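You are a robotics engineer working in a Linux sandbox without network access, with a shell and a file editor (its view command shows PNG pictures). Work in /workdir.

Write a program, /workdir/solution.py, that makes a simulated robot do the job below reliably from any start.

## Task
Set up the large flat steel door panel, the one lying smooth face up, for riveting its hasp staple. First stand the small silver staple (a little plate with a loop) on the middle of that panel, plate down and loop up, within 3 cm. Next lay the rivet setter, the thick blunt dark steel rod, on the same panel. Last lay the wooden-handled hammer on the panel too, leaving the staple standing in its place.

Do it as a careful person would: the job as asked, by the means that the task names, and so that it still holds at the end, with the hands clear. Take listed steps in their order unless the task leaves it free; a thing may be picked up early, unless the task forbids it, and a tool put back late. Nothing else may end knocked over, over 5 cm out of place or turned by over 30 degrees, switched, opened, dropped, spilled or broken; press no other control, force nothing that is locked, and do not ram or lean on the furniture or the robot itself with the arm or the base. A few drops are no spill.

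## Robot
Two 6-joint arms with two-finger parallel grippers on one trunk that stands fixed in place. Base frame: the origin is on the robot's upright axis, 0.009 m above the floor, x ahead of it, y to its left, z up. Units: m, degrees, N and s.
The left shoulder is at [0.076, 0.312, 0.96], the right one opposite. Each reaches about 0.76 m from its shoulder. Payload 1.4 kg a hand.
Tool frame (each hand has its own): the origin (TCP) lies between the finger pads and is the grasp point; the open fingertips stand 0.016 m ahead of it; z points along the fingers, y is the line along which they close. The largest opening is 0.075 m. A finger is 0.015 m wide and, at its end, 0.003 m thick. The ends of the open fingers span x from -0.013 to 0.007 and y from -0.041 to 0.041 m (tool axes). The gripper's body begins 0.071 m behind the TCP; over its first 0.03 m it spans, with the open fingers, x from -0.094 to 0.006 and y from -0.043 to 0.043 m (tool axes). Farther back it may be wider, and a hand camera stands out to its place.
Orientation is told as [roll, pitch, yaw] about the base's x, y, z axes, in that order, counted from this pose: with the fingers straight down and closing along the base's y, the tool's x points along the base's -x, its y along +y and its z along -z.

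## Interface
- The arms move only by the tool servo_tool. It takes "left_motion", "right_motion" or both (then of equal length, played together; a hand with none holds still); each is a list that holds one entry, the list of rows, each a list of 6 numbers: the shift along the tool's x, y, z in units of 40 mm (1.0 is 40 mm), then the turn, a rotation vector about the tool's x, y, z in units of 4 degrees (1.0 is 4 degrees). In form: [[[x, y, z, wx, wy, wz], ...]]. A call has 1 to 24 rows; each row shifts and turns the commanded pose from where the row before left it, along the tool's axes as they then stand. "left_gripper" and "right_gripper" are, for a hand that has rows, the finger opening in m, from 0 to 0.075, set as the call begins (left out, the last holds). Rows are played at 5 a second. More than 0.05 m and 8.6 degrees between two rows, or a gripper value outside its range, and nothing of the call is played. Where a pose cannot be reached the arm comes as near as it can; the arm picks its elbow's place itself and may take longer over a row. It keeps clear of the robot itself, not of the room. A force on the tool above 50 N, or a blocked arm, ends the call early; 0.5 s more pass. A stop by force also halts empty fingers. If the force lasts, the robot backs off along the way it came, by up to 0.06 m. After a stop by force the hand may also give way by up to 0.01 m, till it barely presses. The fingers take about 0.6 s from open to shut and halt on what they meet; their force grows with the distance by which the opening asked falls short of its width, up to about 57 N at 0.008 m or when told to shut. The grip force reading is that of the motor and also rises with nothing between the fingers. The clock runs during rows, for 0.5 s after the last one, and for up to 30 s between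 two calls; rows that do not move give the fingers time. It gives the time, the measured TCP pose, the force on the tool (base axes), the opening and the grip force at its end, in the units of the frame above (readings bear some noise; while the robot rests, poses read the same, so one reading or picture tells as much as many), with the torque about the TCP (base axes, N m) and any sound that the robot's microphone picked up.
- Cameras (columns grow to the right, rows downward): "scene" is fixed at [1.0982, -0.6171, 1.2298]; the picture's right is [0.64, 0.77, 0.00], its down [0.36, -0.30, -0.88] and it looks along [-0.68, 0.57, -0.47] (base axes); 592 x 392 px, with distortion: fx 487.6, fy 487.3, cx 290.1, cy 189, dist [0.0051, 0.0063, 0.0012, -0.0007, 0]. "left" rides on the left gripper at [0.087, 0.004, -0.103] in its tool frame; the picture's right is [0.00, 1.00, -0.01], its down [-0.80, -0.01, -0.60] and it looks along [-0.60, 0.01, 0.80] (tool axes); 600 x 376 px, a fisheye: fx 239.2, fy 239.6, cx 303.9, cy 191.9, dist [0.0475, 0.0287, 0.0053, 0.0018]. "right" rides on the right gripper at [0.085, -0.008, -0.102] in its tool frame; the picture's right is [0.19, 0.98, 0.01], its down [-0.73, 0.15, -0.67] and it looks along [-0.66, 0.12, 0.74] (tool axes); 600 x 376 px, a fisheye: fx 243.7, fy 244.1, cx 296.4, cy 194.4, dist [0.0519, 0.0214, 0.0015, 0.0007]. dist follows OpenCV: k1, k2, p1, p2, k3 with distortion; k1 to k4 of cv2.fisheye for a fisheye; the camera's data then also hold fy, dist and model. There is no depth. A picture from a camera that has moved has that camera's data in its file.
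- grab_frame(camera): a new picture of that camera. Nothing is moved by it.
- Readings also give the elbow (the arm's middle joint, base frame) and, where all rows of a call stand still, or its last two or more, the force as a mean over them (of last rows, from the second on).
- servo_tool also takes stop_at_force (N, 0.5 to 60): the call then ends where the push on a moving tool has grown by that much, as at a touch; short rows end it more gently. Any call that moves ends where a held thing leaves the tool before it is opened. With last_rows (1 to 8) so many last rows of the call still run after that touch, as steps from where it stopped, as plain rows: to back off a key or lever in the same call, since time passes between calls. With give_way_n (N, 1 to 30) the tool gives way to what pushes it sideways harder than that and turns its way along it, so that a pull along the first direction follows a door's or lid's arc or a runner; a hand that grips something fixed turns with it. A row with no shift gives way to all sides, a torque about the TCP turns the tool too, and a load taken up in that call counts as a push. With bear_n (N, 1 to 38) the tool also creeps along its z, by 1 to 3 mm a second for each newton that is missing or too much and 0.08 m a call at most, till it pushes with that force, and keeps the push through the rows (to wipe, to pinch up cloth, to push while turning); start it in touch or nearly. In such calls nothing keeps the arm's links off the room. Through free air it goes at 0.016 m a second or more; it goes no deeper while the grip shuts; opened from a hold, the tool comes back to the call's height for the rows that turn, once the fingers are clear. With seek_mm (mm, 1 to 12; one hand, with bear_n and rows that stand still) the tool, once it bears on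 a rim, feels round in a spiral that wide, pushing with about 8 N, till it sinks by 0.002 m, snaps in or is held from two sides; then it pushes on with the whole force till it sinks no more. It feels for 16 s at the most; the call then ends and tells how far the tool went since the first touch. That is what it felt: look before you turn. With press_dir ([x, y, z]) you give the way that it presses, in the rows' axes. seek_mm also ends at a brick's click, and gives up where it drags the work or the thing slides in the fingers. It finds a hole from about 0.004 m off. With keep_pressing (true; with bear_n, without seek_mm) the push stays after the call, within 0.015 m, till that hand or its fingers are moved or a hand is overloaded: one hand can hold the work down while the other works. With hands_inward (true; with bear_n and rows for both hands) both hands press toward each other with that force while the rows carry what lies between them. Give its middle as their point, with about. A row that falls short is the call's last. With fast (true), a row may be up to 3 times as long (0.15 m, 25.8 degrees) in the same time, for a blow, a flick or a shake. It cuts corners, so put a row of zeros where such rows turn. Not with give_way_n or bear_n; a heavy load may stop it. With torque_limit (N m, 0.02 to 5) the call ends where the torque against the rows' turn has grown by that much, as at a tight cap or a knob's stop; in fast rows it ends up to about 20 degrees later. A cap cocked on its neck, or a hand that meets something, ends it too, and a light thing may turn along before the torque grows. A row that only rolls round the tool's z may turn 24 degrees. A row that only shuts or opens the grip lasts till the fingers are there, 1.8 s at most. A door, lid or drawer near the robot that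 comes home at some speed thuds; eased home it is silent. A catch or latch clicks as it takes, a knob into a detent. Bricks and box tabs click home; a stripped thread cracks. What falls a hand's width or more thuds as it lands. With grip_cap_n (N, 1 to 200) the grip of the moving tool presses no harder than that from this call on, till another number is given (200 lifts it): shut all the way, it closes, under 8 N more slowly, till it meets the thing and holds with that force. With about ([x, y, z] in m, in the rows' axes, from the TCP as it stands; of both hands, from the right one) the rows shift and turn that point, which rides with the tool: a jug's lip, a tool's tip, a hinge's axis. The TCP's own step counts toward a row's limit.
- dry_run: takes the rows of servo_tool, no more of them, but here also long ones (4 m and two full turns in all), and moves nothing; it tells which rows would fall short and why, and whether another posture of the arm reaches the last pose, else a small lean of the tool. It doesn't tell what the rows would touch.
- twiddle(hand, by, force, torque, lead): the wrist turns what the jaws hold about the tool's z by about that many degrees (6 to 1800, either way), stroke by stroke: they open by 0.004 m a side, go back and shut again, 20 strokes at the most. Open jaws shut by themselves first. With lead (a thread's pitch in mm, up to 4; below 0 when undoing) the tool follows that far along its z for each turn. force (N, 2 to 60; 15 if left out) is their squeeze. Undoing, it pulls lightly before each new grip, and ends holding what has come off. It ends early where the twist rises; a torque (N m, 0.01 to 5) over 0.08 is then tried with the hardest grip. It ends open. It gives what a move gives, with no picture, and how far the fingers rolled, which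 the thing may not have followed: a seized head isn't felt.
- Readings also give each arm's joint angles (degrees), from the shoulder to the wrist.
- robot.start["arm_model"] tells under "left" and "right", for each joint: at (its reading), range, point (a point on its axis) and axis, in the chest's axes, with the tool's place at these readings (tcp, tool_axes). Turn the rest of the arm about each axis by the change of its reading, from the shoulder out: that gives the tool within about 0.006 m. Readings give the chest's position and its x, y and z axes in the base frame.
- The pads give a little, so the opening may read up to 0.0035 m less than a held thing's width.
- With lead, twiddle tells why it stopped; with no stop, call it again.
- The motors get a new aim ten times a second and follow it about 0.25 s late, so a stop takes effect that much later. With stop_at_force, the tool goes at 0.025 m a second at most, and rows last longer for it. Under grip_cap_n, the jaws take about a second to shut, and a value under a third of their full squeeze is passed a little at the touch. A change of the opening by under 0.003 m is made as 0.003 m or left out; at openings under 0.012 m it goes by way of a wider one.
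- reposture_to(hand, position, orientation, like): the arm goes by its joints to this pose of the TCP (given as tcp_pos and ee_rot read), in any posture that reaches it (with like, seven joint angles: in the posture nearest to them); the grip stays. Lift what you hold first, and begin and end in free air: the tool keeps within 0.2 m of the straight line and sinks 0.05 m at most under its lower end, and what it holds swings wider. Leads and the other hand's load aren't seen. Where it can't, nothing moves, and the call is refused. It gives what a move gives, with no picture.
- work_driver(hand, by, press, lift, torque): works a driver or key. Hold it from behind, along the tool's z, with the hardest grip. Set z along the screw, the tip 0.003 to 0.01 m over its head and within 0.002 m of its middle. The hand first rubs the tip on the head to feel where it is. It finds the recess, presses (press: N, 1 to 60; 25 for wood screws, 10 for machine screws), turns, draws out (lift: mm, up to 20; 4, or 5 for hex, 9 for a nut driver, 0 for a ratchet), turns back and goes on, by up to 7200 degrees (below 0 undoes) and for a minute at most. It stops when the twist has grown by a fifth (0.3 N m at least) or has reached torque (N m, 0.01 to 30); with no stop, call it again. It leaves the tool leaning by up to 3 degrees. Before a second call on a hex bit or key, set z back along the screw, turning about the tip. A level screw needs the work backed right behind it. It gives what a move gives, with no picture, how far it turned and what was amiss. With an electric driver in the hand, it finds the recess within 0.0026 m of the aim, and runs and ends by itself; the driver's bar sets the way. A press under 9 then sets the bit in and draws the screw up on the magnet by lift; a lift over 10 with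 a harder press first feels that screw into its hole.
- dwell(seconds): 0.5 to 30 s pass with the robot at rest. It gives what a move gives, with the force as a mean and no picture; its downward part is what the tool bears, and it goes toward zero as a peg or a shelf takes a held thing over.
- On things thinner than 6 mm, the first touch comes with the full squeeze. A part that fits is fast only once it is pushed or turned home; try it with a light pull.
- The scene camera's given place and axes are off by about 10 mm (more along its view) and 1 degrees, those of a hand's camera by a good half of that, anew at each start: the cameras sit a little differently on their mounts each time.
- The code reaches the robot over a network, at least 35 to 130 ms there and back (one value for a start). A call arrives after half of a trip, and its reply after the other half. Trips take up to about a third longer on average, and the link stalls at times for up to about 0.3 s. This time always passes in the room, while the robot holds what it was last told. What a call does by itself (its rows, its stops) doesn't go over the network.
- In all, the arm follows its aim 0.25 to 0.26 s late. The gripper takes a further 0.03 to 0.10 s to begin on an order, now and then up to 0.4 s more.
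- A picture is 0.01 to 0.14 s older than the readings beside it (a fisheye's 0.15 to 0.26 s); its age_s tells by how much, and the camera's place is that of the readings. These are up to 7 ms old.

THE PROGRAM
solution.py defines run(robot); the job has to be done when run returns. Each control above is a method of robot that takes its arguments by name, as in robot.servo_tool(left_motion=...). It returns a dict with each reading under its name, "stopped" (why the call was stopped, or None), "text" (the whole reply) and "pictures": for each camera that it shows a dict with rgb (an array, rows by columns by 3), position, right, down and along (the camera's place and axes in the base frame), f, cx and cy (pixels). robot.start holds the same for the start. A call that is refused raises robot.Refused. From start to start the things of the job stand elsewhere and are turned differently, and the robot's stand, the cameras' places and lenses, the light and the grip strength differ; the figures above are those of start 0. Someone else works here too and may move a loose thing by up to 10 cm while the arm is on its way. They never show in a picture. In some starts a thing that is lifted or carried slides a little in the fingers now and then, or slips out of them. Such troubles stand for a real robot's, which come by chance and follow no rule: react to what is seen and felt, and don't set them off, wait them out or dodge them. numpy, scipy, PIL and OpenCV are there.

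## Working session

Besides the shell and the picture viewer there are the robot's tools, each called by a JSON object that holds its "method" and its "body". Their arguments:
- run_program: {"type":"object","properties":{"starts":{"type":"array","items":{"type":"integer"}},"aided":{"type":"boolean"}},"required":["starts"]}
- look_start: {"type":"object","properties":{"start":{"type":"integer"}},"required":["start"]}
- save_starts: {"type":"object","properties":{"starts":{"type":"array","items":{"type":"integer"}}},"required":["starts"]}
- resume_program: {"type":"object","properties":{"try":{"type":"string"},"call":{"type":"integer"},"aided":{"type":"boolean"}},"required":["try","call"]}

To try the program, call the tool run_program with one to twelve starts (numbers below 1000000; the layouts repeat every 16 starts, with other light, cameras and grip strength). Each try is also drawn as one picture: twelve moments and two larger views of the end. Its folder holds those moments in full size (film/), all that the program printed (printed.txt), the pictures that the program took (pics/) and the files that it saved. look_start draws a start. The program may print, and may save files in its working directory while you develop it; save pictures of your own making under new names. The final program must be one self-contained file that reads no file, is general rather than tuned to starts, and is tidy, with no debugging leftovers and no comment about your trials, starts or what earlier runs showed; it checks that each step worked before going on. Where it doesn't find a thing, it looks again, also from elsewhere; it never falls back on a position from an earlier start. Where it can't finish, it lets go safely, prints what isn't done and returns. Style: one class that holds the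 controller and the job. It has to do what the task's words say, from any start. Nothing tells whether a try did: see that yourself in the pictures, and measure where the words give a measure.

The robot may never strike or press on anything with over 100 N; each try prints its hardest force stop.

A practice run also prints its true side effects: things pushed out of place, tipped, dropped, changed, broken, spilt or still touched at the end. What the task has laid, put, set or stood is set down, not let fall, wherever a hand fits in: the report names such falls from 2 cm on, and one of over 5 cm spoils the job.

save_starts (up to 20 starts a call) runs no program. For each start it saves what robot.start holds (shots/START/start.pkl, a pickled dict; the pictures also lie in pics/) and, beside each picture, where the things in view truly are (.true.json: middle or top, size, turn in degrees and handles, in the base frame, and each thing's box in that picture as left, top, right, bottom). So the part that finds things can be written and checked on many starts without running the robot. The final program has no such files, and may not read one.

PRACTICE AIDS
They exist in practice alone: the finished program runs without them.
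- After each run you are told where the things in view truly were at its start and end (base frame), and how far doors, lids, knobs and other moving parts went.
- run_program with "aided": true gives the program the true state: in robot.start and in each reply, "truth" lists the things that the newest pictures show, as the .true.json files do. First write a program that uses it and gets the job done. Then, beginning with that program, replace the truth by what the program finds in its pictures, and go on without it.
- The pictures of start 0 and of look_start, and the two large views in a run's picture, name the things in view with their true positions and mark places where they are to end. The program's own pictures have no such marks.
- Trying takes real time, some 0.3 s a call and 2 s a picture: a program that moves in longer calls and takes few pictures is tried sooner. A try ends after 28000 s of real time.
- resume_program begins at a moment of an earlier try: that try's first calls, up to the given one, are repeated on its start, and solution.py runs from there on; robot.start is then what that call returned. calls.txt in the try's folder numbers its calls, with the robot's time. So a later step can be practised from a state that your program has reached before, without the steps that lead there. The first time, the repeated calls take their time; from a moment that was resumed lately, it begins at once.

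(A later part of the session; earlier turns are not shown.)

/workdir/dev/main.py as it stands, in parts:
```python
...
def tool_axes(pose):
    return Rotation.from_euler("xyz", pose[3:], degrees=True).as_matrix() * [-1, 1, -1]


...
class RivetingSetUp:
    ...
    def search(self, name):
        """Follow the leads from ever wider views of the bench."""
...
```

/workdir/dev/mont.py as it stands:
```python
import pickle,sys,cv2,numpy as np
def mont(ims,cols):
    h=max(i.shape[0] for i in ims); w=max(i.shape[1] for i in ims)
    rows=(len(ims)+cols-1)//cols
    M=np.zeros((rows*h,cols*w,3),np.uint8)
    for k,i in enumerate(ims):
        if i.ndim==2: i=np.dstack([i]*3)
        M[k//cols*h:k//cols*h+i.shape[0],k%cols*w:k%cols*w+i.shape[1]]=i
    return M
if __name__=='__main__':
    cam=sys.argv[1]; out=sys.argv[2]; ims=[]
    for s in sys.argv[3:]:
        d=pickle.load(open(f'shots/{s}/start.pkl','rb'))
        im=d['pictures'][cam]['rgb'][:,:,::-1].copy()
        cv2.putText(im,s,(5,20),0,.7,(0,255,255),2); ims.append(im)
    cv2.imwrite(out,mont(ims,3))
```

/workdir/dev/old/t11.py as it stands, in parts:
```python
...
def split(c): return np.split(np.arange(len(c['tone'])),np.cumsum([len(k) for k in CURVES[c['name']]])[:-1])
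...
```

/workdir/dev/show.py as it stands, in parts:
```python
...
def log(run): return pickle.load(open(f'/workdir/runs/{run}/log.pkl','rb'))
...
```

{"method": "run_program", "body": {"starts": [208,209,210,211,212,213]}}

```text
start 208: the program ran to its end; ended at 213 s after 148 calls; force stops 0; side effects: none; picture: runs/012_start208/film.png
truly, at the start (base frame, m): hasp staple middle [0.474, 0.322, 0.723], turned -60.0 degrees; steel cabinet door panel middle [0.539, 0.013, 0.728], turned -90.0 degrees; rivet snap middle [0.577, 0.331, 0.727], turned -90.0 degrees; ball-pein hammer middle [0.475, -0.412, 0.724], turned 4.0 degrees
truly, at the end (base frame, m): hasp staple middle [0.544, 0.015, 0.753], turned -121.0 degrees; steel cabinet door panel middle [0.539, 0.013, 0.728], turned -90.0 degrees; rivet snap middle [0.564, 0.177, 0.756], turned -95.0 degrees; ball-pein hammer middle [0.53, -0.094, 0.754], turned -30.0 degrees; old punched disc middle [0.542, 0.364, 0.714], turned -11.0 degrees; black hinge middle [0.516, -0.57, 0.721], turned -50.0 degrees; hinge leaf middle [0.522, -0.565, 0.717], turned to -58.5 degrees (shut 0.0, open -180.0); hinge leaf middle [0.534, -0.555, 0.719], turned to 0.0 degrees (shut 0.0, open -180.0); black hinge middle [0.536, -0.556, 0.717], turned -139.0 degrees; old punched disc middle [0.557, 0.33, 0.714], turned -120.0 degrees; hinge leaf middle [0.55, -0.546, 0.719], turned to 0.0 degrees (shut 0.0, open -180.0); old punched disc middle [0.562, 0.325, 0.714], turned -54.0 degrees; black hinge middle [0.552, -0.547, 0.717], turned -137.0 degrees; black hinge middle [0.564, -0.533, 0.719], turned -148.0 degrees; black hinge middle [0.535, -0.598, 0.72], turned -33.0 degrees; old punched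 disc middle [0.588, 0.377, 0.714], turned -137.0 degrees
truly, parts that move: hinge leaf turns from 0 (shut) to -180 (open) degrees: 0 at the start, 0 to 0 on the way, 0 at the end; hinge leaf turns from 0 (shut) to -180 (open) degrees: 0 at the start, 0 to 0 on the way, 0 at the end; hinge leaf turns from 0 (shut) to -180 (open) degrees: -87 at the start, -87 to -87 on the way, -87 at the end; hinge leaf turns from 0 (shut) to -180 (open) degrees: 0 at the start, 0 to 0 on the way, 0 at the end; hinge leaf turns from 0 (shut) to -180 (open) degrees: -58.5 at the start, -58.5 to -58.5 on the way, -58.5 at the end; hinge leaf turns from 0 (shut) to -180 (open) degrees: 0 at the start, 0 to 0 on the way, 0 at the end; hinge leaf turns from 0 (shut) to -180 (open) degrees: 0 at the start, 0 to 0 on the way, 0 at the end; hinge leaf turns from 0 (shut) to -180 (open) degrees: -16.6 at the start, -16.6 to -16.6 on the way, -16.6 at the end

start 209: the program ran to its end; ended at 207 s after 136 calls; force stops 0; side effects: none; picture: runs/012_start209/film.png
truly, at the start (base frame, m): hasp staple middle [0.395, 0.29, 0.758], turned -41.0 degrees; steel cabinet door panel middle [0.539, 0.014, 0.763], turned -86.0 degrees; rivet snap middle [0.555, 0.342, 0.762], turned -86.0 degrees; ball-pein hammer middle [0.513, -0.389, 0.76], turned 75.0 degrees; punched disc middle [0.696, 0.357, 0.748], turned -35.0 degrees
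truly, at the end (base frame, m): hasp staple middle [0.54, 0.021, 0.788], turned 59.0 degrees; steel cabinet door panel middle [0.539, 0.014, 0.763], turned -86.0 degrees; rivet snap middle [0.554, 0.183, 0.792], turned -91.0 degrees; ball-pein hammer middle [0.529, -0.133, 0.79], turned 33.0 degrees; old punched disc middle [0.534, 0.378, 0.748], turned -30.0 degrees; punched disc middle [0.545, 0.376, 0.748], turned -74.0 degrees; old punched disc middle [0.538, 0.345, 0.748], turned -37.0 degrees; punched disc middle [0.56, 0.388, 0.748], turned -91.0 degrees; punched disc middle [0.57, 0.377, 0.748], turned -34.0 degrees; old punched disc middle [0.552, 0.303, 0.748], turned 14.0 degrees; old punched disc middle [0.583, 0.422, 0.748], turned -17.0 degrees; punched disc middle [0.587, 0.405, 0.748], turned -55.0 degrees; old punched disc middle [0.586, 0.382, 0.748], turned -49.0 degrees; punched disc middle [0.589, 0.435, 0.748], turned -48.0 degrees; punched disc middle [0.588, 0.395, 0.748], turned -44.0 degrees; old punched disc middle [0.589, 0.452, 0.748], turned -48.0 degrees
truly, parts that move: left drawer slides from 0 (shut) to 313 (open) mm: 0 at the start, 0 to 0 on the way, 0 at the end; hinge leaf turns from 0 (shut) to -180 (open) degrees: 0 at the start, 0 to 0 on the way, 0 at the end; hinge leaf turns from 0 (shut) to -180 (open) degrees: -58.5 at the start, -58.5 to -58.5 on the way, -58.5 at the end; hinge leaf turns from 0 (shut) to -180 (open) degrees: 0 at the start, 0 to 0 on the way, 0 at the end; hinge leaf turns from 0 (shut) to -180 (open) degrees: -87.3 at the start, -87.3 to -87.3 on the way, -87.3 at the end; hinge leaf turns from 0 (shut) to -180 (open) degrees: 0 at the start, 0 to 0 on the way, 0 at the end; hinge leaf turns from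 0 (shut) to -180 (open) degrees: 0 at the start, 0 to 0 on the way, 0 at the end; hinge leaf turns from 0 (shut) to -180 (open) degrees: -16.2 at the start, -16.2 to -16.2 on the way, -16.2 at the end

start 210: the program ran to its end; ended at 203 s after 144 calls; force stops 0; side effects: none; picture: runs/012_start210/film.png
truly, at the start (base frame, m): hasp staple middle [0.462, 0.46, 0.758], turned 67.0 degrees; steel cabinet door panel middle [0.501, 0.069, 0.763], turned -86.0 degrees; rivet snap middle [0.516, 0.399, 0.762], turned -86.0 degrees; ball-pein hammer middle [0.446, -0.291, 0.759], turned -15.0 degrees; left drawer middle [0.444, 0.458, 0.567], slid to 0.0626 (shut 0.0, open 0.315); steel backing bar middle [0.564, 0.644, 0.76], turned -86.0 degrees
truly, at the end (base frame, m): hasp staple middle [0.502, 0.075, 0.788], turned 62.0 degrees; steel cabinet door panel middle [0.501, 0.069, 0.763], turned -86.0 degrees; rivet snap middle [0.526, 0.237, 0.792], turned -92.0 degrees; ball-pein hammer middle [0.498, -0.035, 0.79], turned -25.0 degrees; old punched disc middle [0.5, 0.39, 0.748], turned 3.0 degrees; punched disc middle [0.5, 0.378, 0.748], turned 50.0 degrees; punched disc middle [0.514, 0.371, 0.748], turned -54.0 degrees; punched disc middle [0.526, 0.418, 0.748], turned -119.0 degrees; old punched disc middle [0.527, 0.448, 0.748], turned -53.0 degrees; black hinge middle [0.522, -0.532, 0.756], turned -47.0 degrees; old punched disc middle [0.532, 0.354, 0.748], turned 23.0 degrees; punched disc middle [0.539, 0.374, 0.748], turned -88.0 degrees; hinge leaf middle [0.529, -0.526, 0.752], turned to -58.8 degrees (shut 0.0, open -180.0); punched disc middle [0.546, 0.426, 0.748], turned -16.0 degrees; old punched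 disc middle [0.546, 0.439, 0.748], turned -49.0 degrees; hinge leaf middle [0.54, -0.515, 0.756], turned to 0.0 degrees (shut 0.0, open -180.0)
truly, parts that move: left drawer slides from 0 (shut) to 315 (open) mm: 62.6 at the start, 62.6 to 62.6 on the way, 62.6 at the end; hinge leaf turns from 0 (shut) to -180 (open) degrees: 0 at the start, 0 to 0 on the way, 0 at the end; hinge leaf turns from 0 (shut) to -180 (open) degrees: 0 at the start, 0 to 0 on the way, 0 at the end; hinge leaf turns from 0 (shut) to -180 (open) degrees: -58.8 at the start, -58.8 to -58.8 on the way, -58.8 at the end; hinge leaf turns from 0 (shut) to -180 (open) degrees: 0 at the start, 0 to 0 on the way, 0 at the end; hinge leaf turns from 0 (shut) to -180 (open) degrees: -86.8 at the start, -86.8 to -86.8 on the way, -86.8 at the end; hinge leaf turns from 0 (shut) to -180 (open) degrees: 0 at the start, 0 to 0 on the way, 0 at the end; hinge leaf turns from 0 (shut) to -180 (open) degrees: -14.4 at the start, -14.4 to -14.3 on the way, -14.3 at the end

start 211: the program ran to its end; ended at 223 s after 140 calls; force stops 0; side effects: none; picture: runs/012_start211/film.png
truly, at the start (base frame, m): hasp staple middle [0.32, 0.468, 0.766], turned -63.0 degrees; steel cabinet door panel middle [0.485, 0.043, 0.771], turned -86.0 degrees; rivet snap middle [0.503, 0.378, 0.77], turned -86.0 degrees; ball-pein hammer middle [0.425, -0.334, 0.767], turned -8.0 degrees
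truly, at the end (base frame, m): hasp staple middle [0.484, 0.048, 0.797], turned -120.0 degrees; steel cabinet door panel middle [0.485, 0.043, 0.771], turned -86.0 degrees; rivet snap middle [0.512, 0.213, 0.801], turned -90.0 degrees; ball-pein hammer middle [0.485, -0.069, 0.799], turned -26.0 degrees; old punched disc middle [0.49, 0.361, 0.756], turned 33.0 degrees; punched disc middle [0.515, 0.418, 0.756], turned -77.0 degrees; punched disc middle [0.514, 0.359, 0.756], turned -64.0 degrees; old punched disc middle [0.507, 0.331, 0.756], turned -47.0 degrees; old punched disc middle [0.532, 0.406, 0.756], turned -6.0 degrees; old punched disc middle [0.531, 0.461, 0.756], turned -17.0 degrees; old punched disc middle [0.535, 0.42, 0.756], turned -49.0 degrees; old punched disc middle [0.523, 0.345, 0.756], turned -84.0 degrees; punched disc middle [0.537, 0.433, 0.756], turned -44.0 degrees; punched disc middle [0.536, 0.444, 0.756], turned -56.0 degrees; old punched disc middle [0.539, 0.454, 0.756], turned -45.0 degrees; punched disc middle [0.537, 0.475, 0.756], turned -48.0 degrees
truly, parts that move: hinge leaf turns from 0 (shut) to -180 (open) degrees: 0 at the start, 0 to 0 on the way, 0 at the end; hinge leaf turns from 0 (shut) to -180 (open) degrees: 0 at the start, 0 to 0 on the way, 0 at the end; hinge leaf turns from 0 (shut) to -180 (open) degrees: 0 at the start, 0 to 0 on the way, 0 at the end; hinge leaf turns from 0 (shut) to -180 (open) degrees: -87.1 at the start, -87.1 to -87.1 on the way, -87.1 at the end; hinge leaf turns from 0 (shut) to -180 (open) degrees: -58.2 at the start, -58.2 to -58.2 on the way, -58.2 at the end; hinge leaf turns from 0 (shut) to -180 (open) degrees: 0 at the start, 0 to 0 on the way, 0 at the end; hinge leaf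 turns from 0 (shut) to -180 (open) degrees: 0 at the start, 0 to 0 on the way, 0 at the end; hinge leaf turns from 0 (shut) to -180 (open) degrees: 0 at the start, 0 to 0 on the way, 0 at the end

start 212: the program ran to its end; ended at 253 s after 172 calls; force stops 1, the hardest at 57 N; side effects: none; picture: runs/012_start212/film.png
truly, at the start (base frame, m): hasp staple middle [0.352, 0.37, 0.751], turned -35.0 degrees; steel cabinet door panel middle [0.495, 0.003, 0.756], turned -83.0 degrees; rivet snap middle [0.494, 0.331, 0.755], turned -83.0 degrees; ball-pein hammer middle [0.452, -0.324, 0.753], turned -7.0 degrees; old punched disc middle [0.475, 0.364, 0.742], turned -70.0 degrees; old punched disc middle [0.537, 0.315, 0.742], turned -10.0 degrees; old punched disc middle [0.538, 0.357, 0.742], turned -45.0 degrees; punched disc middle [0.524, 0.386, 0.742], turned -41.0 degrees; punched disc middle [0.539, 0.368, 0.742], turned -73.0 degrees; punched disc middle [0.533, 0.378, 0.742], turned -67.0 degrees; punched disc middle [0.523, 0.396, 0.742], turned -52.0 degrees; old punched disc middle [0.588, 0.288, 0.742], turned -120.0 degrees; old punched disc middle [0.517, 0.413, 0.742], turned -14.0 degrees; old punched disc middle [0.526, 0.406, 0.742], turned -42.0 degrees; old punched disc middle [0.588, 0.304, 0.742], turned -88.0 degrees; punched disc middle [0.594, 0.314, 0.742], turned -31.0 degrees
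truly, at the end (base frame, m): hasp staple middle [0.497, 0.005, 0.782], turned -124.0 degrees; steel cabinet door panel middle [0.495, 0.003, 0.756], turned -83.0 degrees; rivet snap middle [0.503, 0.169, 0.786], turned -89.0 degrees; ball-pein hammer middle [0.538, -0.369, 0.753], turned 4.0 degrees; old punched disc middle [0.475, 0.364, 0.742], turned -70.0 degrees; punched disc middle [0.484, 0.38, 0.742], turned -23.0 degrees; old punched disc middle [0.462, 0.309, 0.742], turned -62.0 degrees; old punched disc middle [0.496, 0.411, 0.742], turned -40.0 degrees; old punched disc middle [0.517, 0.413, 0.742], turned -14.0 degrees; old punched disc middle [0.522, 0.443, 0.742], turned 135.0 degrees; punched disc middle [0.523, 0.427, 0.742], turned -45.0 degrees; punched disc middle [0.523, 0.396, 0.742], turned -52.0 degrees; old punched disc middle [0.526, 0.406, 0.742], turned -42.0 degrees; punched disc middle [0.524, 0.386, 0.742], turned -41.0 degrees; old punched disc middle [0.523, 0.373, 0.742], turned -46.0 degrees; punched disc middle [0.53, 0.437, 0.742], turned 5.0 degrees
truly, parts that move: hinge leaf turns from 0 (shut) to -180 (open) degrees: 0 at the start, 0 to 0 on the way, 0 at the end; hinge leaf turns from 0 (shut) to -180 (open) degrees: 0 at the start, 0 to 0 on the way, 0 at the end; hinge leaf turns from 0 (shut) to -180 (open) degrees: -58.8 at the start, -58.8 to -58.8 on the way, -58.8 at the end; hinge leaf turns from 0 (shut) to -180 (open) degrees: 0 at the start, 0 to 0 on the way, 0 at the end; hinge leaf turns from 0 (shut) to -180 (open) degrees: -86.9 at the start, -86.9 to -86.9 on the way, -86.9 at the end; hinge leaf turns from 0 (shut) to -180 (open) degrees: 0 at the start, 0 to 0 on the way, 0 at the end; hinge leaf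 turns from 0 (shut) to -180 (open) degrees: 0 at the start, 0 to 0 on the way, 0 at the end; hinge leaf turns from 0 (shut) to -180 (open) degrees: -18.3 at the start, -18.3 to -18.3 on the way, -18.3 at the end
Not done: placing the hammer on the panel, as the hammer did not get to its place.

start 213: the program ran to its end; ended at 233 s after 147 calls; force stops 0; side effects: none; picture: runs/012_start213/film.png
truly, at the start (base frame, m): hasp staple middle [0.514, 0.408, 0.809], turned 96.0 degrees; steel cabinet door panel middle [0.532, -0.075, 0.814], turned -102.0 degrees; rivet snap middle [0.604, 0.307, 0.813], turned -91.0 degrees; ball-pein hammer middle [0.477, -0.496, 0.81], turned 17.0 degrees
truly, at the end (base frame, m): hasp staple middle [0.537, -0.079, 0.842], turned 53.0 degrees; steel cabinet door panel middle [0.532, -0.075, 0.814], turned -102.0 degrees; rivet snap middle [0.559, 0.1, 0.846], turned -92.0 degrees; ball-pein hammer middle [0.494, -0.225, 0.844], turned 18.0 degrees; punched disc middle [0.597, 0.368, 0.798], turned 25.0 degrees; old punched disc middle [0.622, 0.327, 0.798], turned 44.0 degrees; old punched disc middle [0.6, 0.261, 0.798], turned -96.0 degrees; old punched disc middle [0.641, 0.393, 0.798], turned -22.0 degrees; black hinge middle [0.529, -0.697, 0.807], turned -51.0 degrees; punched disc middle [0.644, 0.374, 0.798], turned -60.0 degrees; old punched disc middle [0.637, 0.334, 0.798], turned -10.0 degrees; punched disc middle [0.649, 0.407, 0.798], turned -52.0 degrees; old punched disc middle [0.641, 0.349, 0.798], turned -54.0 degrees; punched disc middle [0.644, 0.363, 0.798], turned -48.0 degrees; old punched disc middle [0.65, 0.425, 0.798], turned -52.0 degrees; hinge leaf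 middle [0.55, -0.681, 0.806], turned to 0.0 degrees (shut 0.0, open -180.0)
truly, parts that move: hinge leaf turns from 0 (shut) to -180 (open) degrees: 0 at the start, 0 to 0 on the way, 0 at the end; hinge leaf turns from 0 (shut) to -180 (open) degrees: 0 at the start, 0 to 0 on the way, 0 at the end; hinge leaf turns from 0 (shut) to -180 (open) degrees: -58.8 at the start, -58.8 to -58.8 on the way, -58.8 at the end; hinge leaf turns from 0 (shut) to -180 (open) degrees: 0 at the start, 0 to 0 on the way, 0 at the end; hinge leaf turns from 0 (shut) to -180 (open) degrees: -86.9 at the start, -86.9 to -86.9 on the way, -86.9 at the end; hinge leaf turns from 0 (shut) to -180 (open) degrees: 0 at the start, 0 to 0 on the way, 0 at the end; hinge leaf turns from 0 (shut) to -180 (open) degrees: -18.9 at the start, -18.9 to -18.9 on the way, -18.9 at the end; hinge leaf turns from 0 (shut) to -180 (open) degrees: 0 at the start, 0 to 0 on the way, 0 at the end
```

```bash
cd /workdir && awk '$1>135' runs/012_start212/trace.txt | grep -v "step" | cut -c1-190 | head -70; grep hammer runs/012_start212/trace.txt | grep LOCATED | head -1
```

```text
 135.1    look 18 right ha_close0 gain 27  panel [  0.498   0.005   0.773 -82.511   1.03 ]
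 135.1     seen 18 hammer [ 0.581 -0.337  0.744] yaw 353 tilt 0 L 0.58 | hammer [ 0.573 -0.307  0.744] yaw 328 tilt 12 L 0.27
 135.1 LOCATED hammer [ 0.581 -0.337  0.744] yaw 353 tilt 0 L 0.58  mid 0.352 margin -0.144
 135.1 PLAN hammer right cost 3.4 rise 0.048 [  0.544  -0.332   0.763   0.    -41.     -7.   ] [  0.578  -0.132   0.792   0.    -41.    -22.511] gap 0.014
 138.6    look 19 right ha_hover gain 0  panel [  0.498   0.005   0.773 -82.511   1.03 ]
 138.6     shift [ -1.2 -10.9   0. ] shows True steep 0.49 hammer [ 0.579 -0.347  0.744] yaw 350 tilt 0 L 0.34
 142.9       settled off [12.2 -3.  21.4 -0.4 -3.6  0.2] lag [15.2 -0.4 27.6] w 0.0515 load 0.0
 142.9       NOT TAKEN off [12.2 -3.  21.4 -0.4 -3.6  0.2] lag [15.2 -0.4 27.6] w 0.0515 load 0.0
 149.8    look 20 right ha_close0 gain 33  panel [  0.5     0.004   0.773 -82.528   1.03 ]
 149.8     seen 20 hammer [ 0.595 -0.34   0.744] yaw 356 tilt 0 L 0.57 | hammer [ 0.586 -0.312  0.744] yaw 332 tilt 10 L 0.30
 149.8 LOCATED hammer [ 0.595 -0.34   0.744] yaw 356 tilt 0 L 0.57  mid 0.357 margin -0.149
 149.8 PLAN hammer right cost 3.5 rise 0.048 [  0.558  -0.338   0.763   0.    -41.     -3.5  ] [  0.579  -0.133   0.792   0.    -41.    -22.528] gap 0.014
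 153.3    look 21 right ha_hover gain 0  panel [  0.5     0.004   0.773 -82.528   1.03 ]
 153.3     shift [-0.7 -6.   0. ] shows True steep 0.49 hammer [ 0.593 -0.346  0.744] yaw 354 tilt 0 L 0.40
 157.6       settled off [11.2 -3.1 21.8 -0.4 -3.3  0.1] lag [14.2 -1.  28.6] w 0.052 load 0.0
 157.6       NOT TAKEN off [11.2 -3.1 21.8 -0.4 -3.3  0.1] lag [14.2 -1.  28.6] w 0.052 load 0.0
 164.6    look 22 right ha_close0 gain 33  panel [  0.501   0.005   0.773 -82.447   1.03 ]
 164.6     seen 22 hammer [ 0.611 -0.343  0.744] yaw -2 tilt 0 L 0.59 | hammer [ 0.597 -0.344  0.744] yaw 352 tilt 0 L 0.35
 164.6 LOCATED hammer [ 0.611 -0.343  0.744] yaw -2 tilt 0 L 0.59  mid 0.365 margin -0.155
 164.6 PLAN hammer right cost 3.5 rise 0.048 [  0.574  -0.342   0.763   0.    -41.     -1.5  ] [  0.58   -0.132   0.792   0.    -41.    -22.447] gap 0.014
 168.2    look 23 right ha_hover gain 0  panel [  0.501   0.005   0.773 -82.447   1.03 ]
 168.2     shift [-1.4 -1.2  0. ] shows True steep 0.49 hammer [ 0.605 -0.344  0.744] yaw 4 tilt 0 L 0.37
 172.8       settled off [18.4 -2.7 29.4 -0.9 -5.1  0.6] lag [23.9  0.7 42.9] w 0.0518 load 0.0
 172.8       NOT TAKEN off [18.4 -2.7 29.4 -0.9 -5.1  0.6] lag [23.9  0.7 42.9] w 0.0518 load 0.0
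 179.9    look 24 right ha_close0 gain 32  panel [  0.503   0.005   0.773 -82.423   1.03 ]
 179.9     seen 24 hammer [ 0.626 -0.349  0.744] yaw 0 tilt 0 L 0.59 | hammer [ 0.603 -0.355  0.744] yaw 37 tilt 0 L 0.27
 179.9 LOCATED hammer [ 0.626 -0.349  0.744] yaw 0 tilt 0 L 0.59  mid 0.375 margin -0.162
 179.9 PLAN hammer right cost 3.6 rise 0.048 [  0.589  -0.349   0.763   0.    -41.      0.   ] [  0.572  -0.133   0.792   0.    -41.    -22.423] gap 0.014
 183.3    look 25 right ha_hover gain 0  panel [  0.503   0.005   0.773 -82.423   1.03 ]
 183.3     shift [-1.3  0.1  0. ] shows True steep 0.48 hammer [ 0.62  -0.349  0.744] yaw 4 tilt 0 L 0.36
 187.6       settled off [17.9 -2.6 29.4 -1.1 -4.8  0.9] lag [22.9  1.1 43.7] w 0.0517 load 0.0
 187.6       NOT TAKEN off [17.9 -2.6 29.4 -1.1 -4.8  0.9] lag [22.9  1.1 43.7] w 0.0517 load 0.0
 194.9    look 26 right ha_close0 gain 0  panel [  0.503   0.005   0.773 -82.423   1.03 ]
 194.9     seen 26 hammer [ 0.643 -0.353  0.744] yaw 2 tilt 0 L 0.57 | hammer [ 0.622 -0.357  0.744] yaw 358 tilt 0 L 0.32
 194.9 LOCATED hammer [ 0.643 -0.353  0.744] yaw 2 tilt 0 L 0.57  mid 0.384 margin -0.169
 194.9 PLAN hammer right cost 3.7 rise 0.048 [  0.606  -0.354   0.763   0.    -41.      1.5  ] [  0.582  -0.132   0.792   0.    -41.    -22.423] gap 0.014
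 198.3    look 27 right ha_hover gain 0  panel [  0.503   0.005   0.773 -82.423   1.03 ]
 198.3     shift [-1.6 -0.9  0. ] shows True steep 0.48 hammer [ 0.636 -0.355  0.744] yaw 4 tilt 0 L 0.36
 202.6       settled off [13.2 -2.1 28.  -1.  -3.6  0.7] lag [19.3  0.6 40.8] w 0.0515 load 0.0
 202.6       NOT TAKEN off [13.2 -2.1 28.  -1.  -3.6  0.7] lag [19.3  0.6 40.8] w 0.0515 load 0.0
 205.2 !! None ["right hand out of reach, approached as far as the arm can: row 1 (row 1: the arm can't take that pose from this posture; short by 0.0 m and 5.0 degrees)"]
 209.0    look 28 right ha_close0 gain 0  panel [  0.503   0.005   0.773 -82.423   1.03 ]
 209.0     seen 28 hammer [ 0.644 -0.36   0.744] yaw 2 tilt 0 L 0.48 | hammer [ 0.625 -0.359  0.744] yaw 4 tilt 0 L 0.39
 209.0 LOCATED hammer [ 0.644 -0.36   0.744] yaw 2 tilt 0 L 0.48  mid 0.391 margin -0.176
 209.0 PLAN hammer right cost 4.6 rise 0.056 [  0.609  -0.362   0.764   0.    -29.      2.5  ] [  0.584  -0.133   0.793   0.    -29.    -22.423] gap 0.040
 213.8    look 29 right ha_hover gain 0  panel [  0.503   0.005   0.773 -82.423   1.03 ]
 213.8     shift [-0.5 -5.7  0. ] shows True steep 0.49 hammer [ 0.641 -0.366  0.744] yaw 1 tilt 0 L 0.36
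 216.9       settled off [-14.7   3.   -1.7   0.8   3.2  -0.5] lag [-33.2   4.6 -30. ] w 0.0518 load 0.0
 216.9       NOT TAKEN off [-14.7   3.   -1.7   0.8   3.2  -0.5] lag [-33.2   4.6 -30. ] w 0.0518 load 0.0
 222.3    look 30 right ha_close0 gain 0  panel [  0.503   0.005   0.773 -82.423   1.03 ]
 222.3     seen 30 hammer [ 0.644 -0.361  0.744] yaw 2 tilt 0 L 0.55 | hammer [ 0.62  -0.367  0.744] yaw 358 tilt 0 L 0.35
 222.3 LOCATED hammer [ 0.644 -0.361  0.744] yaw 2 tilt 0 L 0.55  mid 0.392 margin -0.177
 222.3 PLAN hammer right cost 4.2 rise 0.051 [  0.586  -0.364   0.763   0.    -41.      2.5  ] [  0.562  -0.124   0.792   0.    -41.    -22.423] gap 0.014
 225.6    look 31 right ha_hover gain 0  panel [  0.503   0.005   0.773 -82.423   1.03 ]
 225.6     shift [0. 0. 0.] shows False steep 0.26 hammer [ 0.656 -0.359  0.744] yaw 4 tilt 0 L 0.30
 228.4       settled off [-19.1  -0.    0.3   0.6   4.3  -1.5] lag [-41.8  -0.5 -25.3] w 0.0514 load 0.0
 228.4       NOT TAKEN off [-19.1  -0.    0.3   0.6   4.3  -1.5] lag [-41.8  -0.5 -25.3] w 0.0514 load 0.0
 230.5 !! stopped in row 1 (right hand): the force on the tool passed its limit at 57 N (the readings are from after the stop); the commanded pose is now the measured one []
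 234.1    look 32 right ha_close0 gain 0  panel [  0.503   0.005   0.773 -82.423   1.03 ]
 234.1     seen 32 hammer [ 0.654 -0.358  0.744] yaw 4 tilt 0 L 0.55 | hammer [ 0.637 -0.356  0.744] yaw 6 tilt 0 L 0.31
 234.1 LOCATED hammer [ 0.654 -0.358  0.744] yaw 4 tilt 0 L 0.55  mid 0.393 margin -0.175
 234.1 PLAN hammer right cost 4.7 rise 0.048 [  0.617  -0.36    0.763   0.    -41.      4.   ] [  0.582  -0.132   0.792   0.    -41.    -22.423] gap 0.014
 237.6    look 33 right ha_hover gain 0  panel [  0.503   0.005   0.773 -82.423   1.03 ]
 237.6     shift [-0.6  1.4  0. ] shows True steep 0.47 hammer [ 0.652 -0.357  0.744] yaw 7 tilt 0 L 0.37
 242.0       settled off [ 7.6 -0.3 21.6 -0.5 -2.   0.6] lag [12.6  0.3 27.9] w 0.0518 load 0.0
 242.0       NOT TAKEN off [ 7.6 -0.3 21.6 -0.5 -2.   0.6] lag [12.6  0.3 27.9] w 0.0518 load 0.0
 248.8    look 34 right ha_close0 gain 0  panel [  0.503   0.005   0.773 -82.423   1.03 ]
 248.8     seen 34 hammer [ 0.669 -0.359  0.744] yaw 4 tilt 0 L 0.56 | hammer [ 0.652 -0.358  0.744] yaw 10 tilt 0 L 0.32
 248.8 LOCATED hammer [ 0.669 -0.359  0.744] yaw 4 tilt 0 L 0.56  mid 0.399 margin -0.178
 253.1 END cpu 27 pictures 35
  30.2 LOCATED hammer [ 0.584 -0.341  0.742] yaw 354 tilt 0 L 0.62  mid 0.353 margin -0.146
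```

```bash
cd /workdir && head -1 runs/012_start212/trace.txt; cat runs/012_start212/pics/000_right.json | tr -d ' \n' | cut -c1-600; echo; python dev/show.py 012_start212 18 19 23 29; ls runs/012_start212/film; python - <<'EOF'
import sys; sys.path.insert(0,'dev')
from show import *
L=log('012_start212')
for i in (1,19):
    l=L[i]; ax=tool_axes(l['pose']); print(l['cam'],ax.T@(np.array(l['pic']['position'])-l['pose'][:3]), ax.T@np.array(l['pic']['along']), l['pose'], l.get('mount'))
EOF
```

```text
   5.8 panel [  0.498   0.006   0.771 -83.897   1.029] shots 4 {'left': array([-0.002 , -0.0078, -0.0056]), 'right': array([ 0.0113, -0.0033, -0.0032])}
{"position":[0.2327,-0.1191,1.0441],"right":[-0.1741,0.9848,-0.0009],"down":[0.7729,0.1373,0.6196],"along":[0.6102,0.1071,-0.7849],"f":246.7,"cx":298.1,"cy":195.9,"fy":247.1,"dist":[0.0212,0.0407,0.0036,0.0009],"model":"fisheye","age_s":0.224}

00_0s.png
01_19s.png
02_44s.png
03_63s.png
04_80s.png
05_99s.png
06_112s.png
07_132s.png
08_156s.png
09_183s.png
10_218s.png
11_253s.png
right [ 0.08307866 -0.01142572 -0.0998675 ] [-0.60781551  0.09942504  0.78787967] [  0.3179  -0.1366   1.0497   0.1    -14.1      0.    ] None
right [ 0.08327272 -0.0114302  -0.10013359] [-0.60837438  0.09866276  0.7874818 ] [  0.549   -0.3292   0.8114   5.2    -45.4    -11.8   ] [ 0.01128592 -0.00327084 -0.00317948]
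```

View /workdir/dev/a.png

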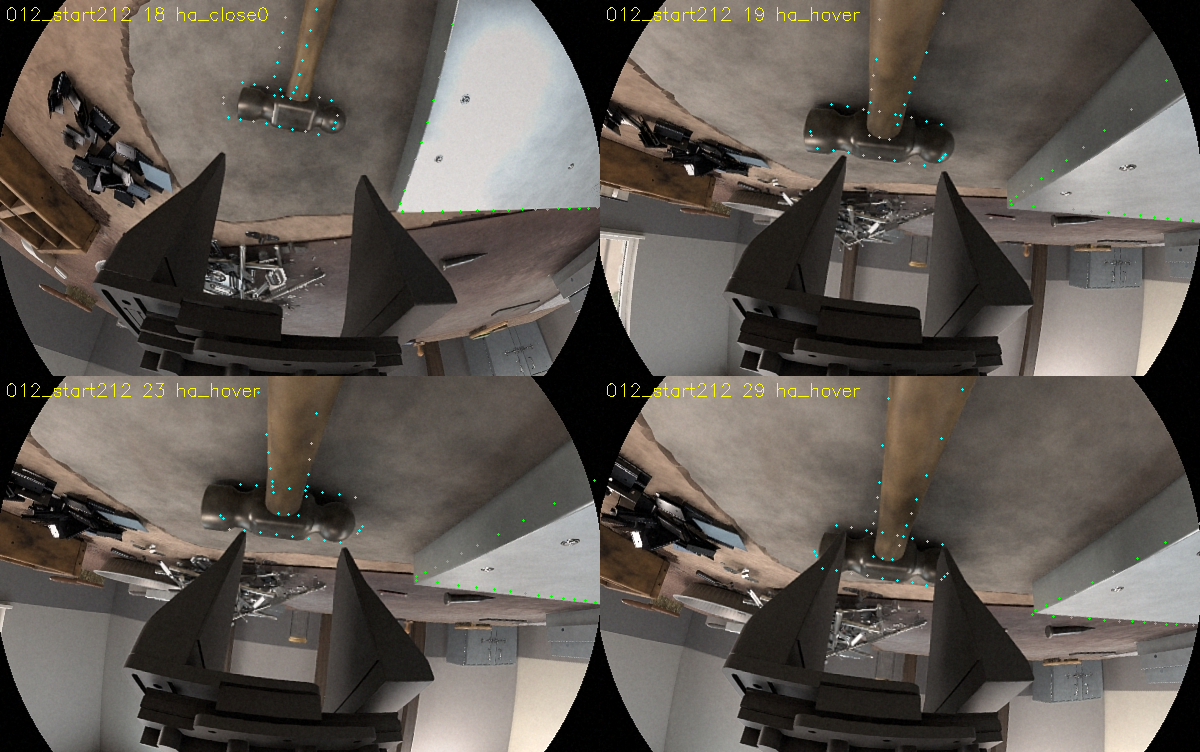

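View /workdir/runs/012_start212/film.png

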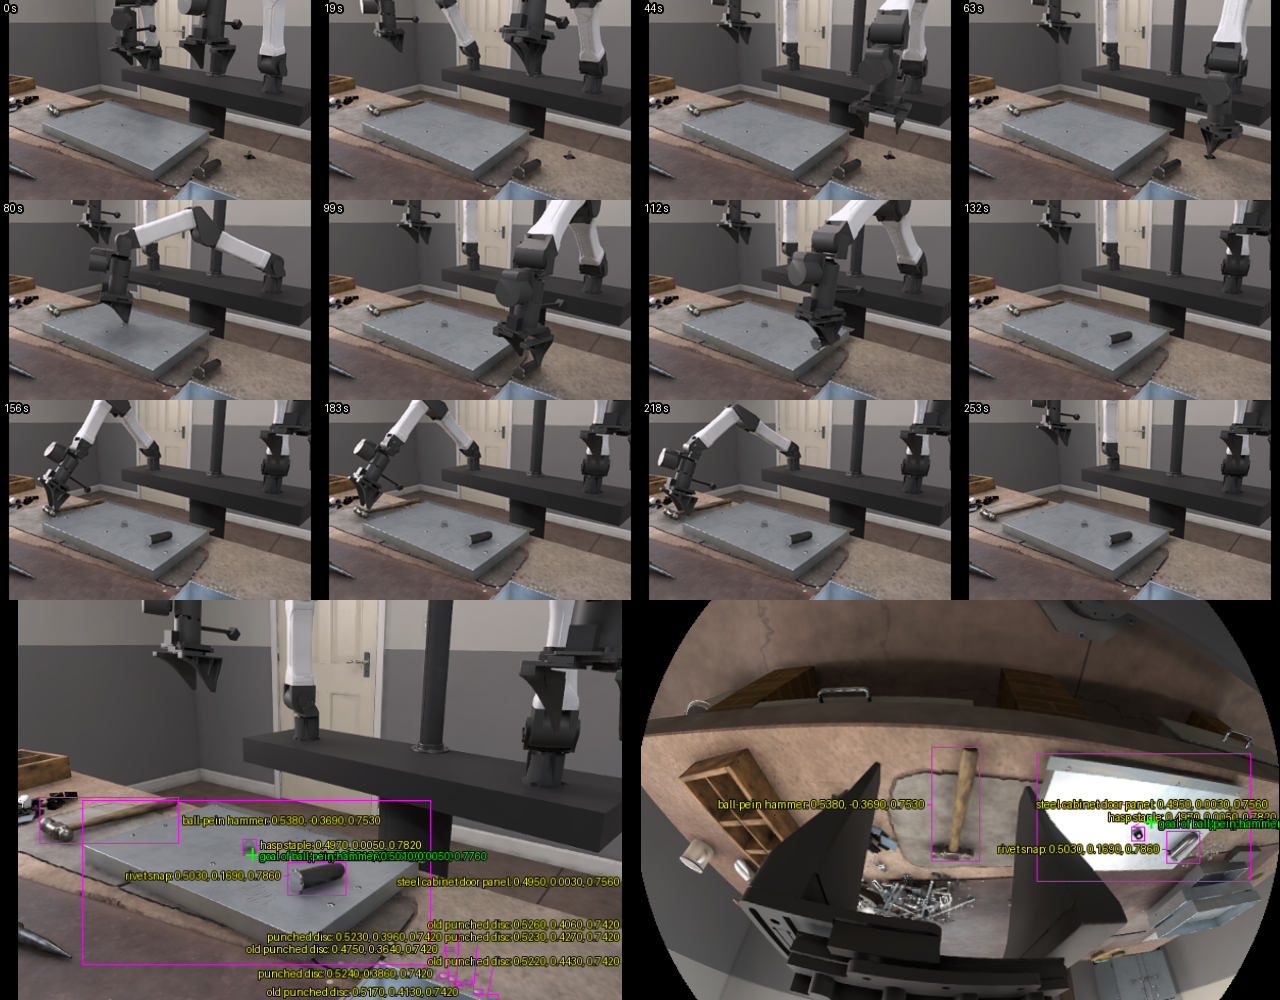

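```bash
cd /workdir && awk '{print}' runs/012_start212/calls.txt | sed -n 128,160p | cut -c1-200; grep -n "reach" dev/base.py | head; grep -l "out of reach" runs/*/printed.txt runs/*/trace.txt | head -20
```

```text
128 190.1 s servo_tool
129 192.5 s servo_tool
130 194.9 s servo_tool
131 195.1 s grab_frame
132 198.3 s servo_tool
133 198.4 s grab_frame
134 199.7 s servo_tool
135 201.0 s servo_tool
136 202.6 s servo_tool
137 203.7 s servo_tool
138 205.2 s servo_tool
139 206.8 s servo_tool
140 209.0 s servo_tool
141 209.2 s grab_frame
142 211.3 s servo_tool
143 212.6 s servo_tool
144 213.8 s servo_tool
145 213.9 s grab_frame
146 215.5 s servo_tool
147 216.9 s servo_tool
148 218.0 s servo_tool
149 219.2 s servo_tool
150 220.7 s servo_tool
151 222.3 s servo_tool
152 222.4 s grab_frame
153 225.6 s servo_tool
154 225.7 s grab_frame
155 227.0 s servo_tool
156 228.4 s servo_tool
157 229.5 s servo_tool
158 230.5 s servo_tool
159 232.1 s servo_tool
160 234.1 s servo_tool
runs/003_start0/printed.txt
runs/004_start0/printed.txt
runs/004_start6/printed.txt
runs/012_start212/trace.txt
```

```bash
cd /workdir && cat > solution.py <<'EOF'
import numpy as np
def run(robot):
    def p(tag,s): print(tag,s['t'],s['right_tcp_pos'],s['right_ee_rot'],s['right_wrist_force'],s['right_joint angles'],s['stopped'],'|',[l for l in s['text'].split('\n') if not l.startswith(('left_','right_','chest','t:'))])
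    p('start',robot.start)
    Z=[[[0]*6]*2]
    p('z',robot.servo_tool(right_motion=Z,right_gripper=.0575))
    print(robot.dry_run(right_motion=Z)['text'][:400])
    p('z',robot.servo_tool(right_motion=Z,right_gripper=.075))
    print(robot.dry_run(right_motion=Z)['text'][:400])
    p('z',robot.servo_tool(right_motion=Z))
    for i in range(3): p('up',robot.servo_tool(right_motion=[[[-.35,0,-.35,0,0,0],[0]*6]]))
    d=robot.dry_run(right_motion=Z); print(d.keys(), d['text'][:400])
EOF
```

```text
(no output)
```

{"method": "resume_program", "body": {"try": "012_start212", "call": 136}}

```text
start 212: the program ran to its end; ended at 210 s after 9 calls; force stops 0; side effects: none; picture: runs/013_start212/film.png
truly, at the start (base frame, m): hasp staple middle [0.352, 0.37, 0.751], turned -35.0 degrees; steel cabinet door panel middle [0.495, 0.003, 0.756], turned -83.0 degrees; rivet snap middle [0.494, 0.331, 0.755], turned -83.0 degrees; ball-pein hammer middle [0.452, -0.324, 0.753], turned -7.0 degrees; old punched disc middle [0.475, 0.364, 0.742], turned -70.0 degrees; old punched disc middle [0.537, 0.315, 0.742], turned -10.0 degrees; old punched disc middle [0.538, 0.357, 0.742], turned -45.0 degrees; punched disc middle [0.524, 0.386, 0.742], turned -41.0 degrees; punched disc middle [0.539, 0.368, 0.742], turned -73.0 degrees; punched disc middle [0.533, 0.378, 0.742], turned -67.0 degrees; punched disc middle [0.523, 0.396, 0.742], turned -52.0 degrees; old punched disc middle [0.588, 0.288, 0.742], turned -120.0 degrees; old punched disc middle [0.517, 0.413, 0.742], turned -14.0 degrees; old punched disc middle [0.526, 0.406, 0.742], turned -42.0 degrees; old punched disc middle [0.588, 0.304, 0.742], turned -88.0 degrees; punched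 disc middle [0.594, 0.314, 0.742], turned -31.0 degrees
truly, at the end (base frame, m): hasp staple middle [0.497, 0.005, 0.782], turned -124.0 degrees; steel cabinet door panel middle [0.495, 0.003, 0.756], turned -83.0 degrees; rivet snap middle [0.503, 0.169, 0.786], turned -89.0 degrees; ball-pein hammer middle [0.522, -0.361, 0.753], turned 2.0 degrees; sheet offcut middle [0.672, -0.502, 0.746], turned -91.0 degrees; black hinge middle [0.645, -0.517, 0.744], turned -140.0 degrees; hinge leaf middle [0.647, -0.519, 0.742], turned to 0.0 degrees (shut 0.0, open -180.0); spare bolt guide middle [0.781, -0.371, 0.746], turned -8.0 degrees; hinge leaf middle [0.687, -0.513, 0.745], turned to 0.0 degrees (shut 0.0, open -180.0); hinge leaf middle [0.63, -0.533, 0.748], turned to 0.0 degrees (shut 0.0, open -180.0); black hinge middle [0.633, -0.533, 0.746], turned -105.0 degrees; hinge leaf middle [0.657, -0.531, 0.747], turned to -18.3 degrees (shut 0.0, open -180.0); black hinge middle [0.658, -0.532, 0.742], turned -142.0 degrees; spare bolt guide middle [0.799, -0.327, 0.746], turned 12.0 degrees; black hinge middle [0.597, -0.548, 0.742], turned -145.0 degrees; black hinge middle [0.589, -0.55, 0.748], turned -145.0 degrees
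truly, parts that move: hinge leaf turns from 0 (shut) to -180 (open) degrees: 0 at the start, 0 to 0 on the way, 0 at the end; hinge leaf turns from 0 (shut) to -180 (open) degrees: 0 at the start, 0 to 0 on the way, 0 at the end; hinge leaf turns from 0 (shut) to -180 (open) degrees: -58.8 at the start, -58.8 to -58.8 on the way, -58.8 at the end; hinge leaf turns from 0 (shut) to -180 (open) degrees: -86.9 at the start, -86.9 to -86.9 on the way, -86.9 at the end; hinge leaf turns from 0 (shut) to -180 (open) degrees: 0 at the start, 0 to 0 on the way, 0 at the end; hinge leaf turns from 0 (shut) to -180 (open) degrees: -18.3 at the start, -18.3 to -18.3 on the way, -18.3 at the end; hinge leaf turns from 0 (shut) to -180 (open) degrees: 0 at the start, 0 to 0 on the way, 0 at the end; left drawer slides from 0 (shut) to 313 (open) mm: 37.4 at the start, 37.4 to 37.4 on the way, 37.4 at the end
start 202.6 [0.6244, -0.3579, 0.7985] [2.5, -50.1, -1.5] [-6.3, 1.6, 10.2] [-7.6, 46.9, 0.0, 94.4, -11.1, 82.8, -4.0] None | ["right joints allow a turn about the tool's z of: [120.0, -110.0]"]
z 203.7 [0.6242, -0.3574, 0.798] [2.7, -50.0, -1.5] [-9.3, 2.5, 10.6] [-7.7, 47.0, 0.0, 94.4, -10.9, 82.6, -4.0] None | ["right joints allow a turn about the tool's z of: [120.0, -110.0]"]
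every row is in reach
z 205.3 [0.626, -0.3553, 0.8019] [2.9, -50.4, -1.5] [0.9, -0.2, 1.6] [-7.5, 46.6, 0.0, 94.2, -10.8, 82.5, -3.8] None | ["right hand out of reach, approached as far as the arm can: row 1 (row 1: the arm can't take that pose from this posture; short by 0.0 m and 5.0 degrees)", "right joints allow a turn about the tool's z of: [120.0, -110.0]"]
every row is in reach
z 206.5 [0.626, -0.3553, 0.8019] [2.9, -50.4, -1.5] [0.8, 0.3, 1.8] [-7.5, 46.6, 0.0, 94.2, -10.8, 82.5, -3.8] None | ["right joints allow a turn about the tool's z of: [120.0, -110.0]"]
up 207.5 [0.6115, -0.3571, 0.7898] [2.1, -52.0, -0.6] [0.9, -0.3, 0.7] [-7.9, 45.7, 0.0, 100.9, -18.2, 82.2, -4.5] None | ["right joints allow a turn about the tool's z of: [120.0, -110.0]"]
up 208.5 [0.6003, -0.3556, 0.7887] [2.6, -49.2, -1.0] [3.9, -0.6, -3.6] [-7.9, 44.4, 0.0, 101.5, -14.8, 82.2, -4.5] None | ["right joints allow a turn about the tool's z of: [120.0, -110.0]"]
up 209.6 [0.6007, -0.3565, 0.8139] [2.5, -49.9, -1.0] [3.2, -0.2, -1.1] [-8.0, 40.9, 0.0, 101.5, -11.9, 82.2, -4.5] None | ["right joints allow a turn about the tool's z of: [120.0, -110.0]"]
dict_keys(['stopped', 'text', 'every row is in reach', 'pictures']) every row is in reach
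```

```bash
cd /workdir && cat > solution.py <<'EOF'
import numpy as np
def run(robot):
    def p(tag,s): print(tag,s['t'],s['right_tcp_pos'],s['right_ee_rot'],s['stopped'],'|',[l[-75:] for l in s['text'].split('\n') if not l.startswith(('left_','right_','chest','t:','right joints'))]); return s
    p('start',robot.start)
    Z=[0]*6
    s=p('rep',robot.reposture_to(hand='right',position=[.4,-.3,1.0],orientation=[0,-10,0],like=robot.start['right_joint angles']))
    s=p('out',robot.servo_tool(right_motion=[[[-.5,0,0,0,0,0]]*12+[Z]]))
    import re
    n=int(re.search(r'can: rows? (\d+)',s['text'])[1])
    p('z',robot.servo_tool(right_motion=[[Z]]))
    s=p('back',robot.servo_tool(right_motion=[[[.5,0,0,0,0,0]]*n+[Z]]))
    s=p('rep',robot.reposture_to(hand='right',position=[.4,-.3,1.0],orientation=[0,-10,0],like=s['right_joint angles']))
    s=p('out',robot.servo_tool(right_motion=[[[-1.2,0,0,0,0,0]]*12+[Z]]))
    n=int(re.search(r'can: rows? (\d+)',s['text'])[1])
    s=p('back',robot.servo_tool(right_motion=[[[1.2,0,0,0,0,0]]*n+[Z]]))
    s=p('rep',robot.reposture_to(hand='right',position=s['right_tcp_pos'],orientation=s['right_ee_rot'],like=s['right_joint angles']))
    p('z',robot.servo_tool(right_motion=[[Z]]))
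    s=p('rep',robot.reposture_to(hand='right',position=[.4,-.3,1.0],orientation=[0,-10,0],like=s['right_joint angles']))
EOF
```

```text
(no output)
```

{"method": "run_program", "body": {"starts": [0], "aided": true}}

```text
start 0: the program ran to its end; ended at 10 s after 10 calls; force stops 0; side effects: none; picture: runs/014_start0/film.png
truly, at the start (base frame, m): hasp staple middle [0.474, 0.322, 0.723], turned -60.0 degrees; steel cabinet door panel middle [0.539, 0.013, 0.728], turned -90.0 degrees; rivet snap middle [0.577, 0.331, 0.727], turned -90.0 degrees; ball-pein hammer middle [0.475, -0.412, 0.724], turned 4.0 degrees; small tin middle [0.455, 0.765, 0.741], turned -90.0 degrees
truly, at the end (base frame, m): hasp staple middle [0.474, 0.322, 0.723], turned -60.0 degrees; steel cabinet door panel middle [0.539, 0.013, 0.728], turned -90.0 degrees; rivet snap middle [0.577, 0.331, 0.727], turned -90.0 degrees; ball-pein hammer middle [0.475, -0.412, 0.724], turned 4.0 degrees; black hinge middle [0.564, -0.533, 0.719], turned -148.0 degrees; hinge leaf middle [0.534, -0.555, 0.719], turned to 0.0 degrees (shut 0.0, open -180.0); hinge leaf middle [0.55, -0.546, 0.719], turned to 0.0 degrees (shut 0.0, open -180.0); hinge leaf middle [0.565, -0.535, 0.717], turned to 0.0 degrees (shut 0.0, open -180.0); black hinge middle [0.516, -0.57, 0.721], turned -50.0 degrees; black hinge middle [0.536, -0.556, 0.717], turned -139.0 degrees; black hinge middle [0.552, -0.547, 0.717], turned -137.0 degrees; hinge leaf middle [0.577, -0.537, 0.723], turned to -87.0 degrees (shut 0.0, open -180.0); hinge leaf middle [0.522, -0.565, 0.717], turned to -58.5 degrees (shut 0.0, open -180.0); black hinge middle [0.574, -0.531, 0.714], turned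 -150.0 degrees; hinge leaf middle [0.561, -0.554, 0.723], turned to 0.0 degrees (shut 0.0, open -180.0); black hinge middle [0.563, -0.552, 0.721], turned -35.0 degrees
truly, parts that move: hinge leaf turns from 0 (shut) to -180 (open) degrees: 0 at the start, 0 to 0 on the way, 0 at the end; hinge leaf turns from 0 (shut) to -180 (open) degrees: 0 at the start, 0 to 0 on the way, 0 at the end; hinge leaf turns from 0 (shut) to -180 (open) degrees: 0 at the start, 0 to 0 on the way, 0 at the end; hinge leaf turns from 0 (shut) to -180 (open) degrees: -87 at the start, -87 to -87 on the way, -87 at the end; hinge leaf turns from 0 (shut) to -180 (open) degrees: -58.5 at the start, -58.5 to -58.5 on the way, -58.5 at the end; hinge leaf turns from 0 (shut) to -180 (open) degrees: 0 at the start, 0 to 0 on the way, 0 at the end; hinge leaf turns from 0 (shut) to -180 (open) degrees: 0 at the start, 0 to 0 on the way, 0 at the end
start 0.0 [0.318, -0.0986, 0.9785] [0.5, 0.1, 0.3] None | []
rep 1.1 [0.3996, -0.2995, 0.9956] [0.0, -9.2, 0.0] None | []
out 2.7 [0.4824, -0.2999, 1.0156] [-0.1, -11.0, 0.0] None | ['oint 4 at its end (1 is at the shoulder); short by 0.017 m and 0.0 degrees)']
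z 3.4 [0.4824, -0.3003, 1.0156] [-0.1, -11.0, 0.0] None | []
back 5.2 [0.384, -0.3004, 0.9925] [-0.1, -9.6, -0.1] None | []
rep 6.0 [0.399, -0.2992, 1.0011] [-0.1, -10.5, 0.0] None | []
out 7.0 [0.483, -0.3005, 1.0152] [-0.1, -11.0, 0.0] None | ['oint 4 at its end (1 is at the shoulder); short by 0.013 m and 0.0 degrees)']
back 8.1 [0.3906, -0.299, 0.9957] [-0.1, -9.8, 0.0] None | []
rep 8.9 [0.3906, -0.2992, 0.9956] [-0.1, -9.8, 0.0] None | []
z 9.6 [0.3906, -0.2992, 0.9956] [-0.1, -9.8, 0.0] None | []
rep 10.4 [0.3993, -0.2997, 1.0009] [-0.1, -10.3, 0.0] None | []
```

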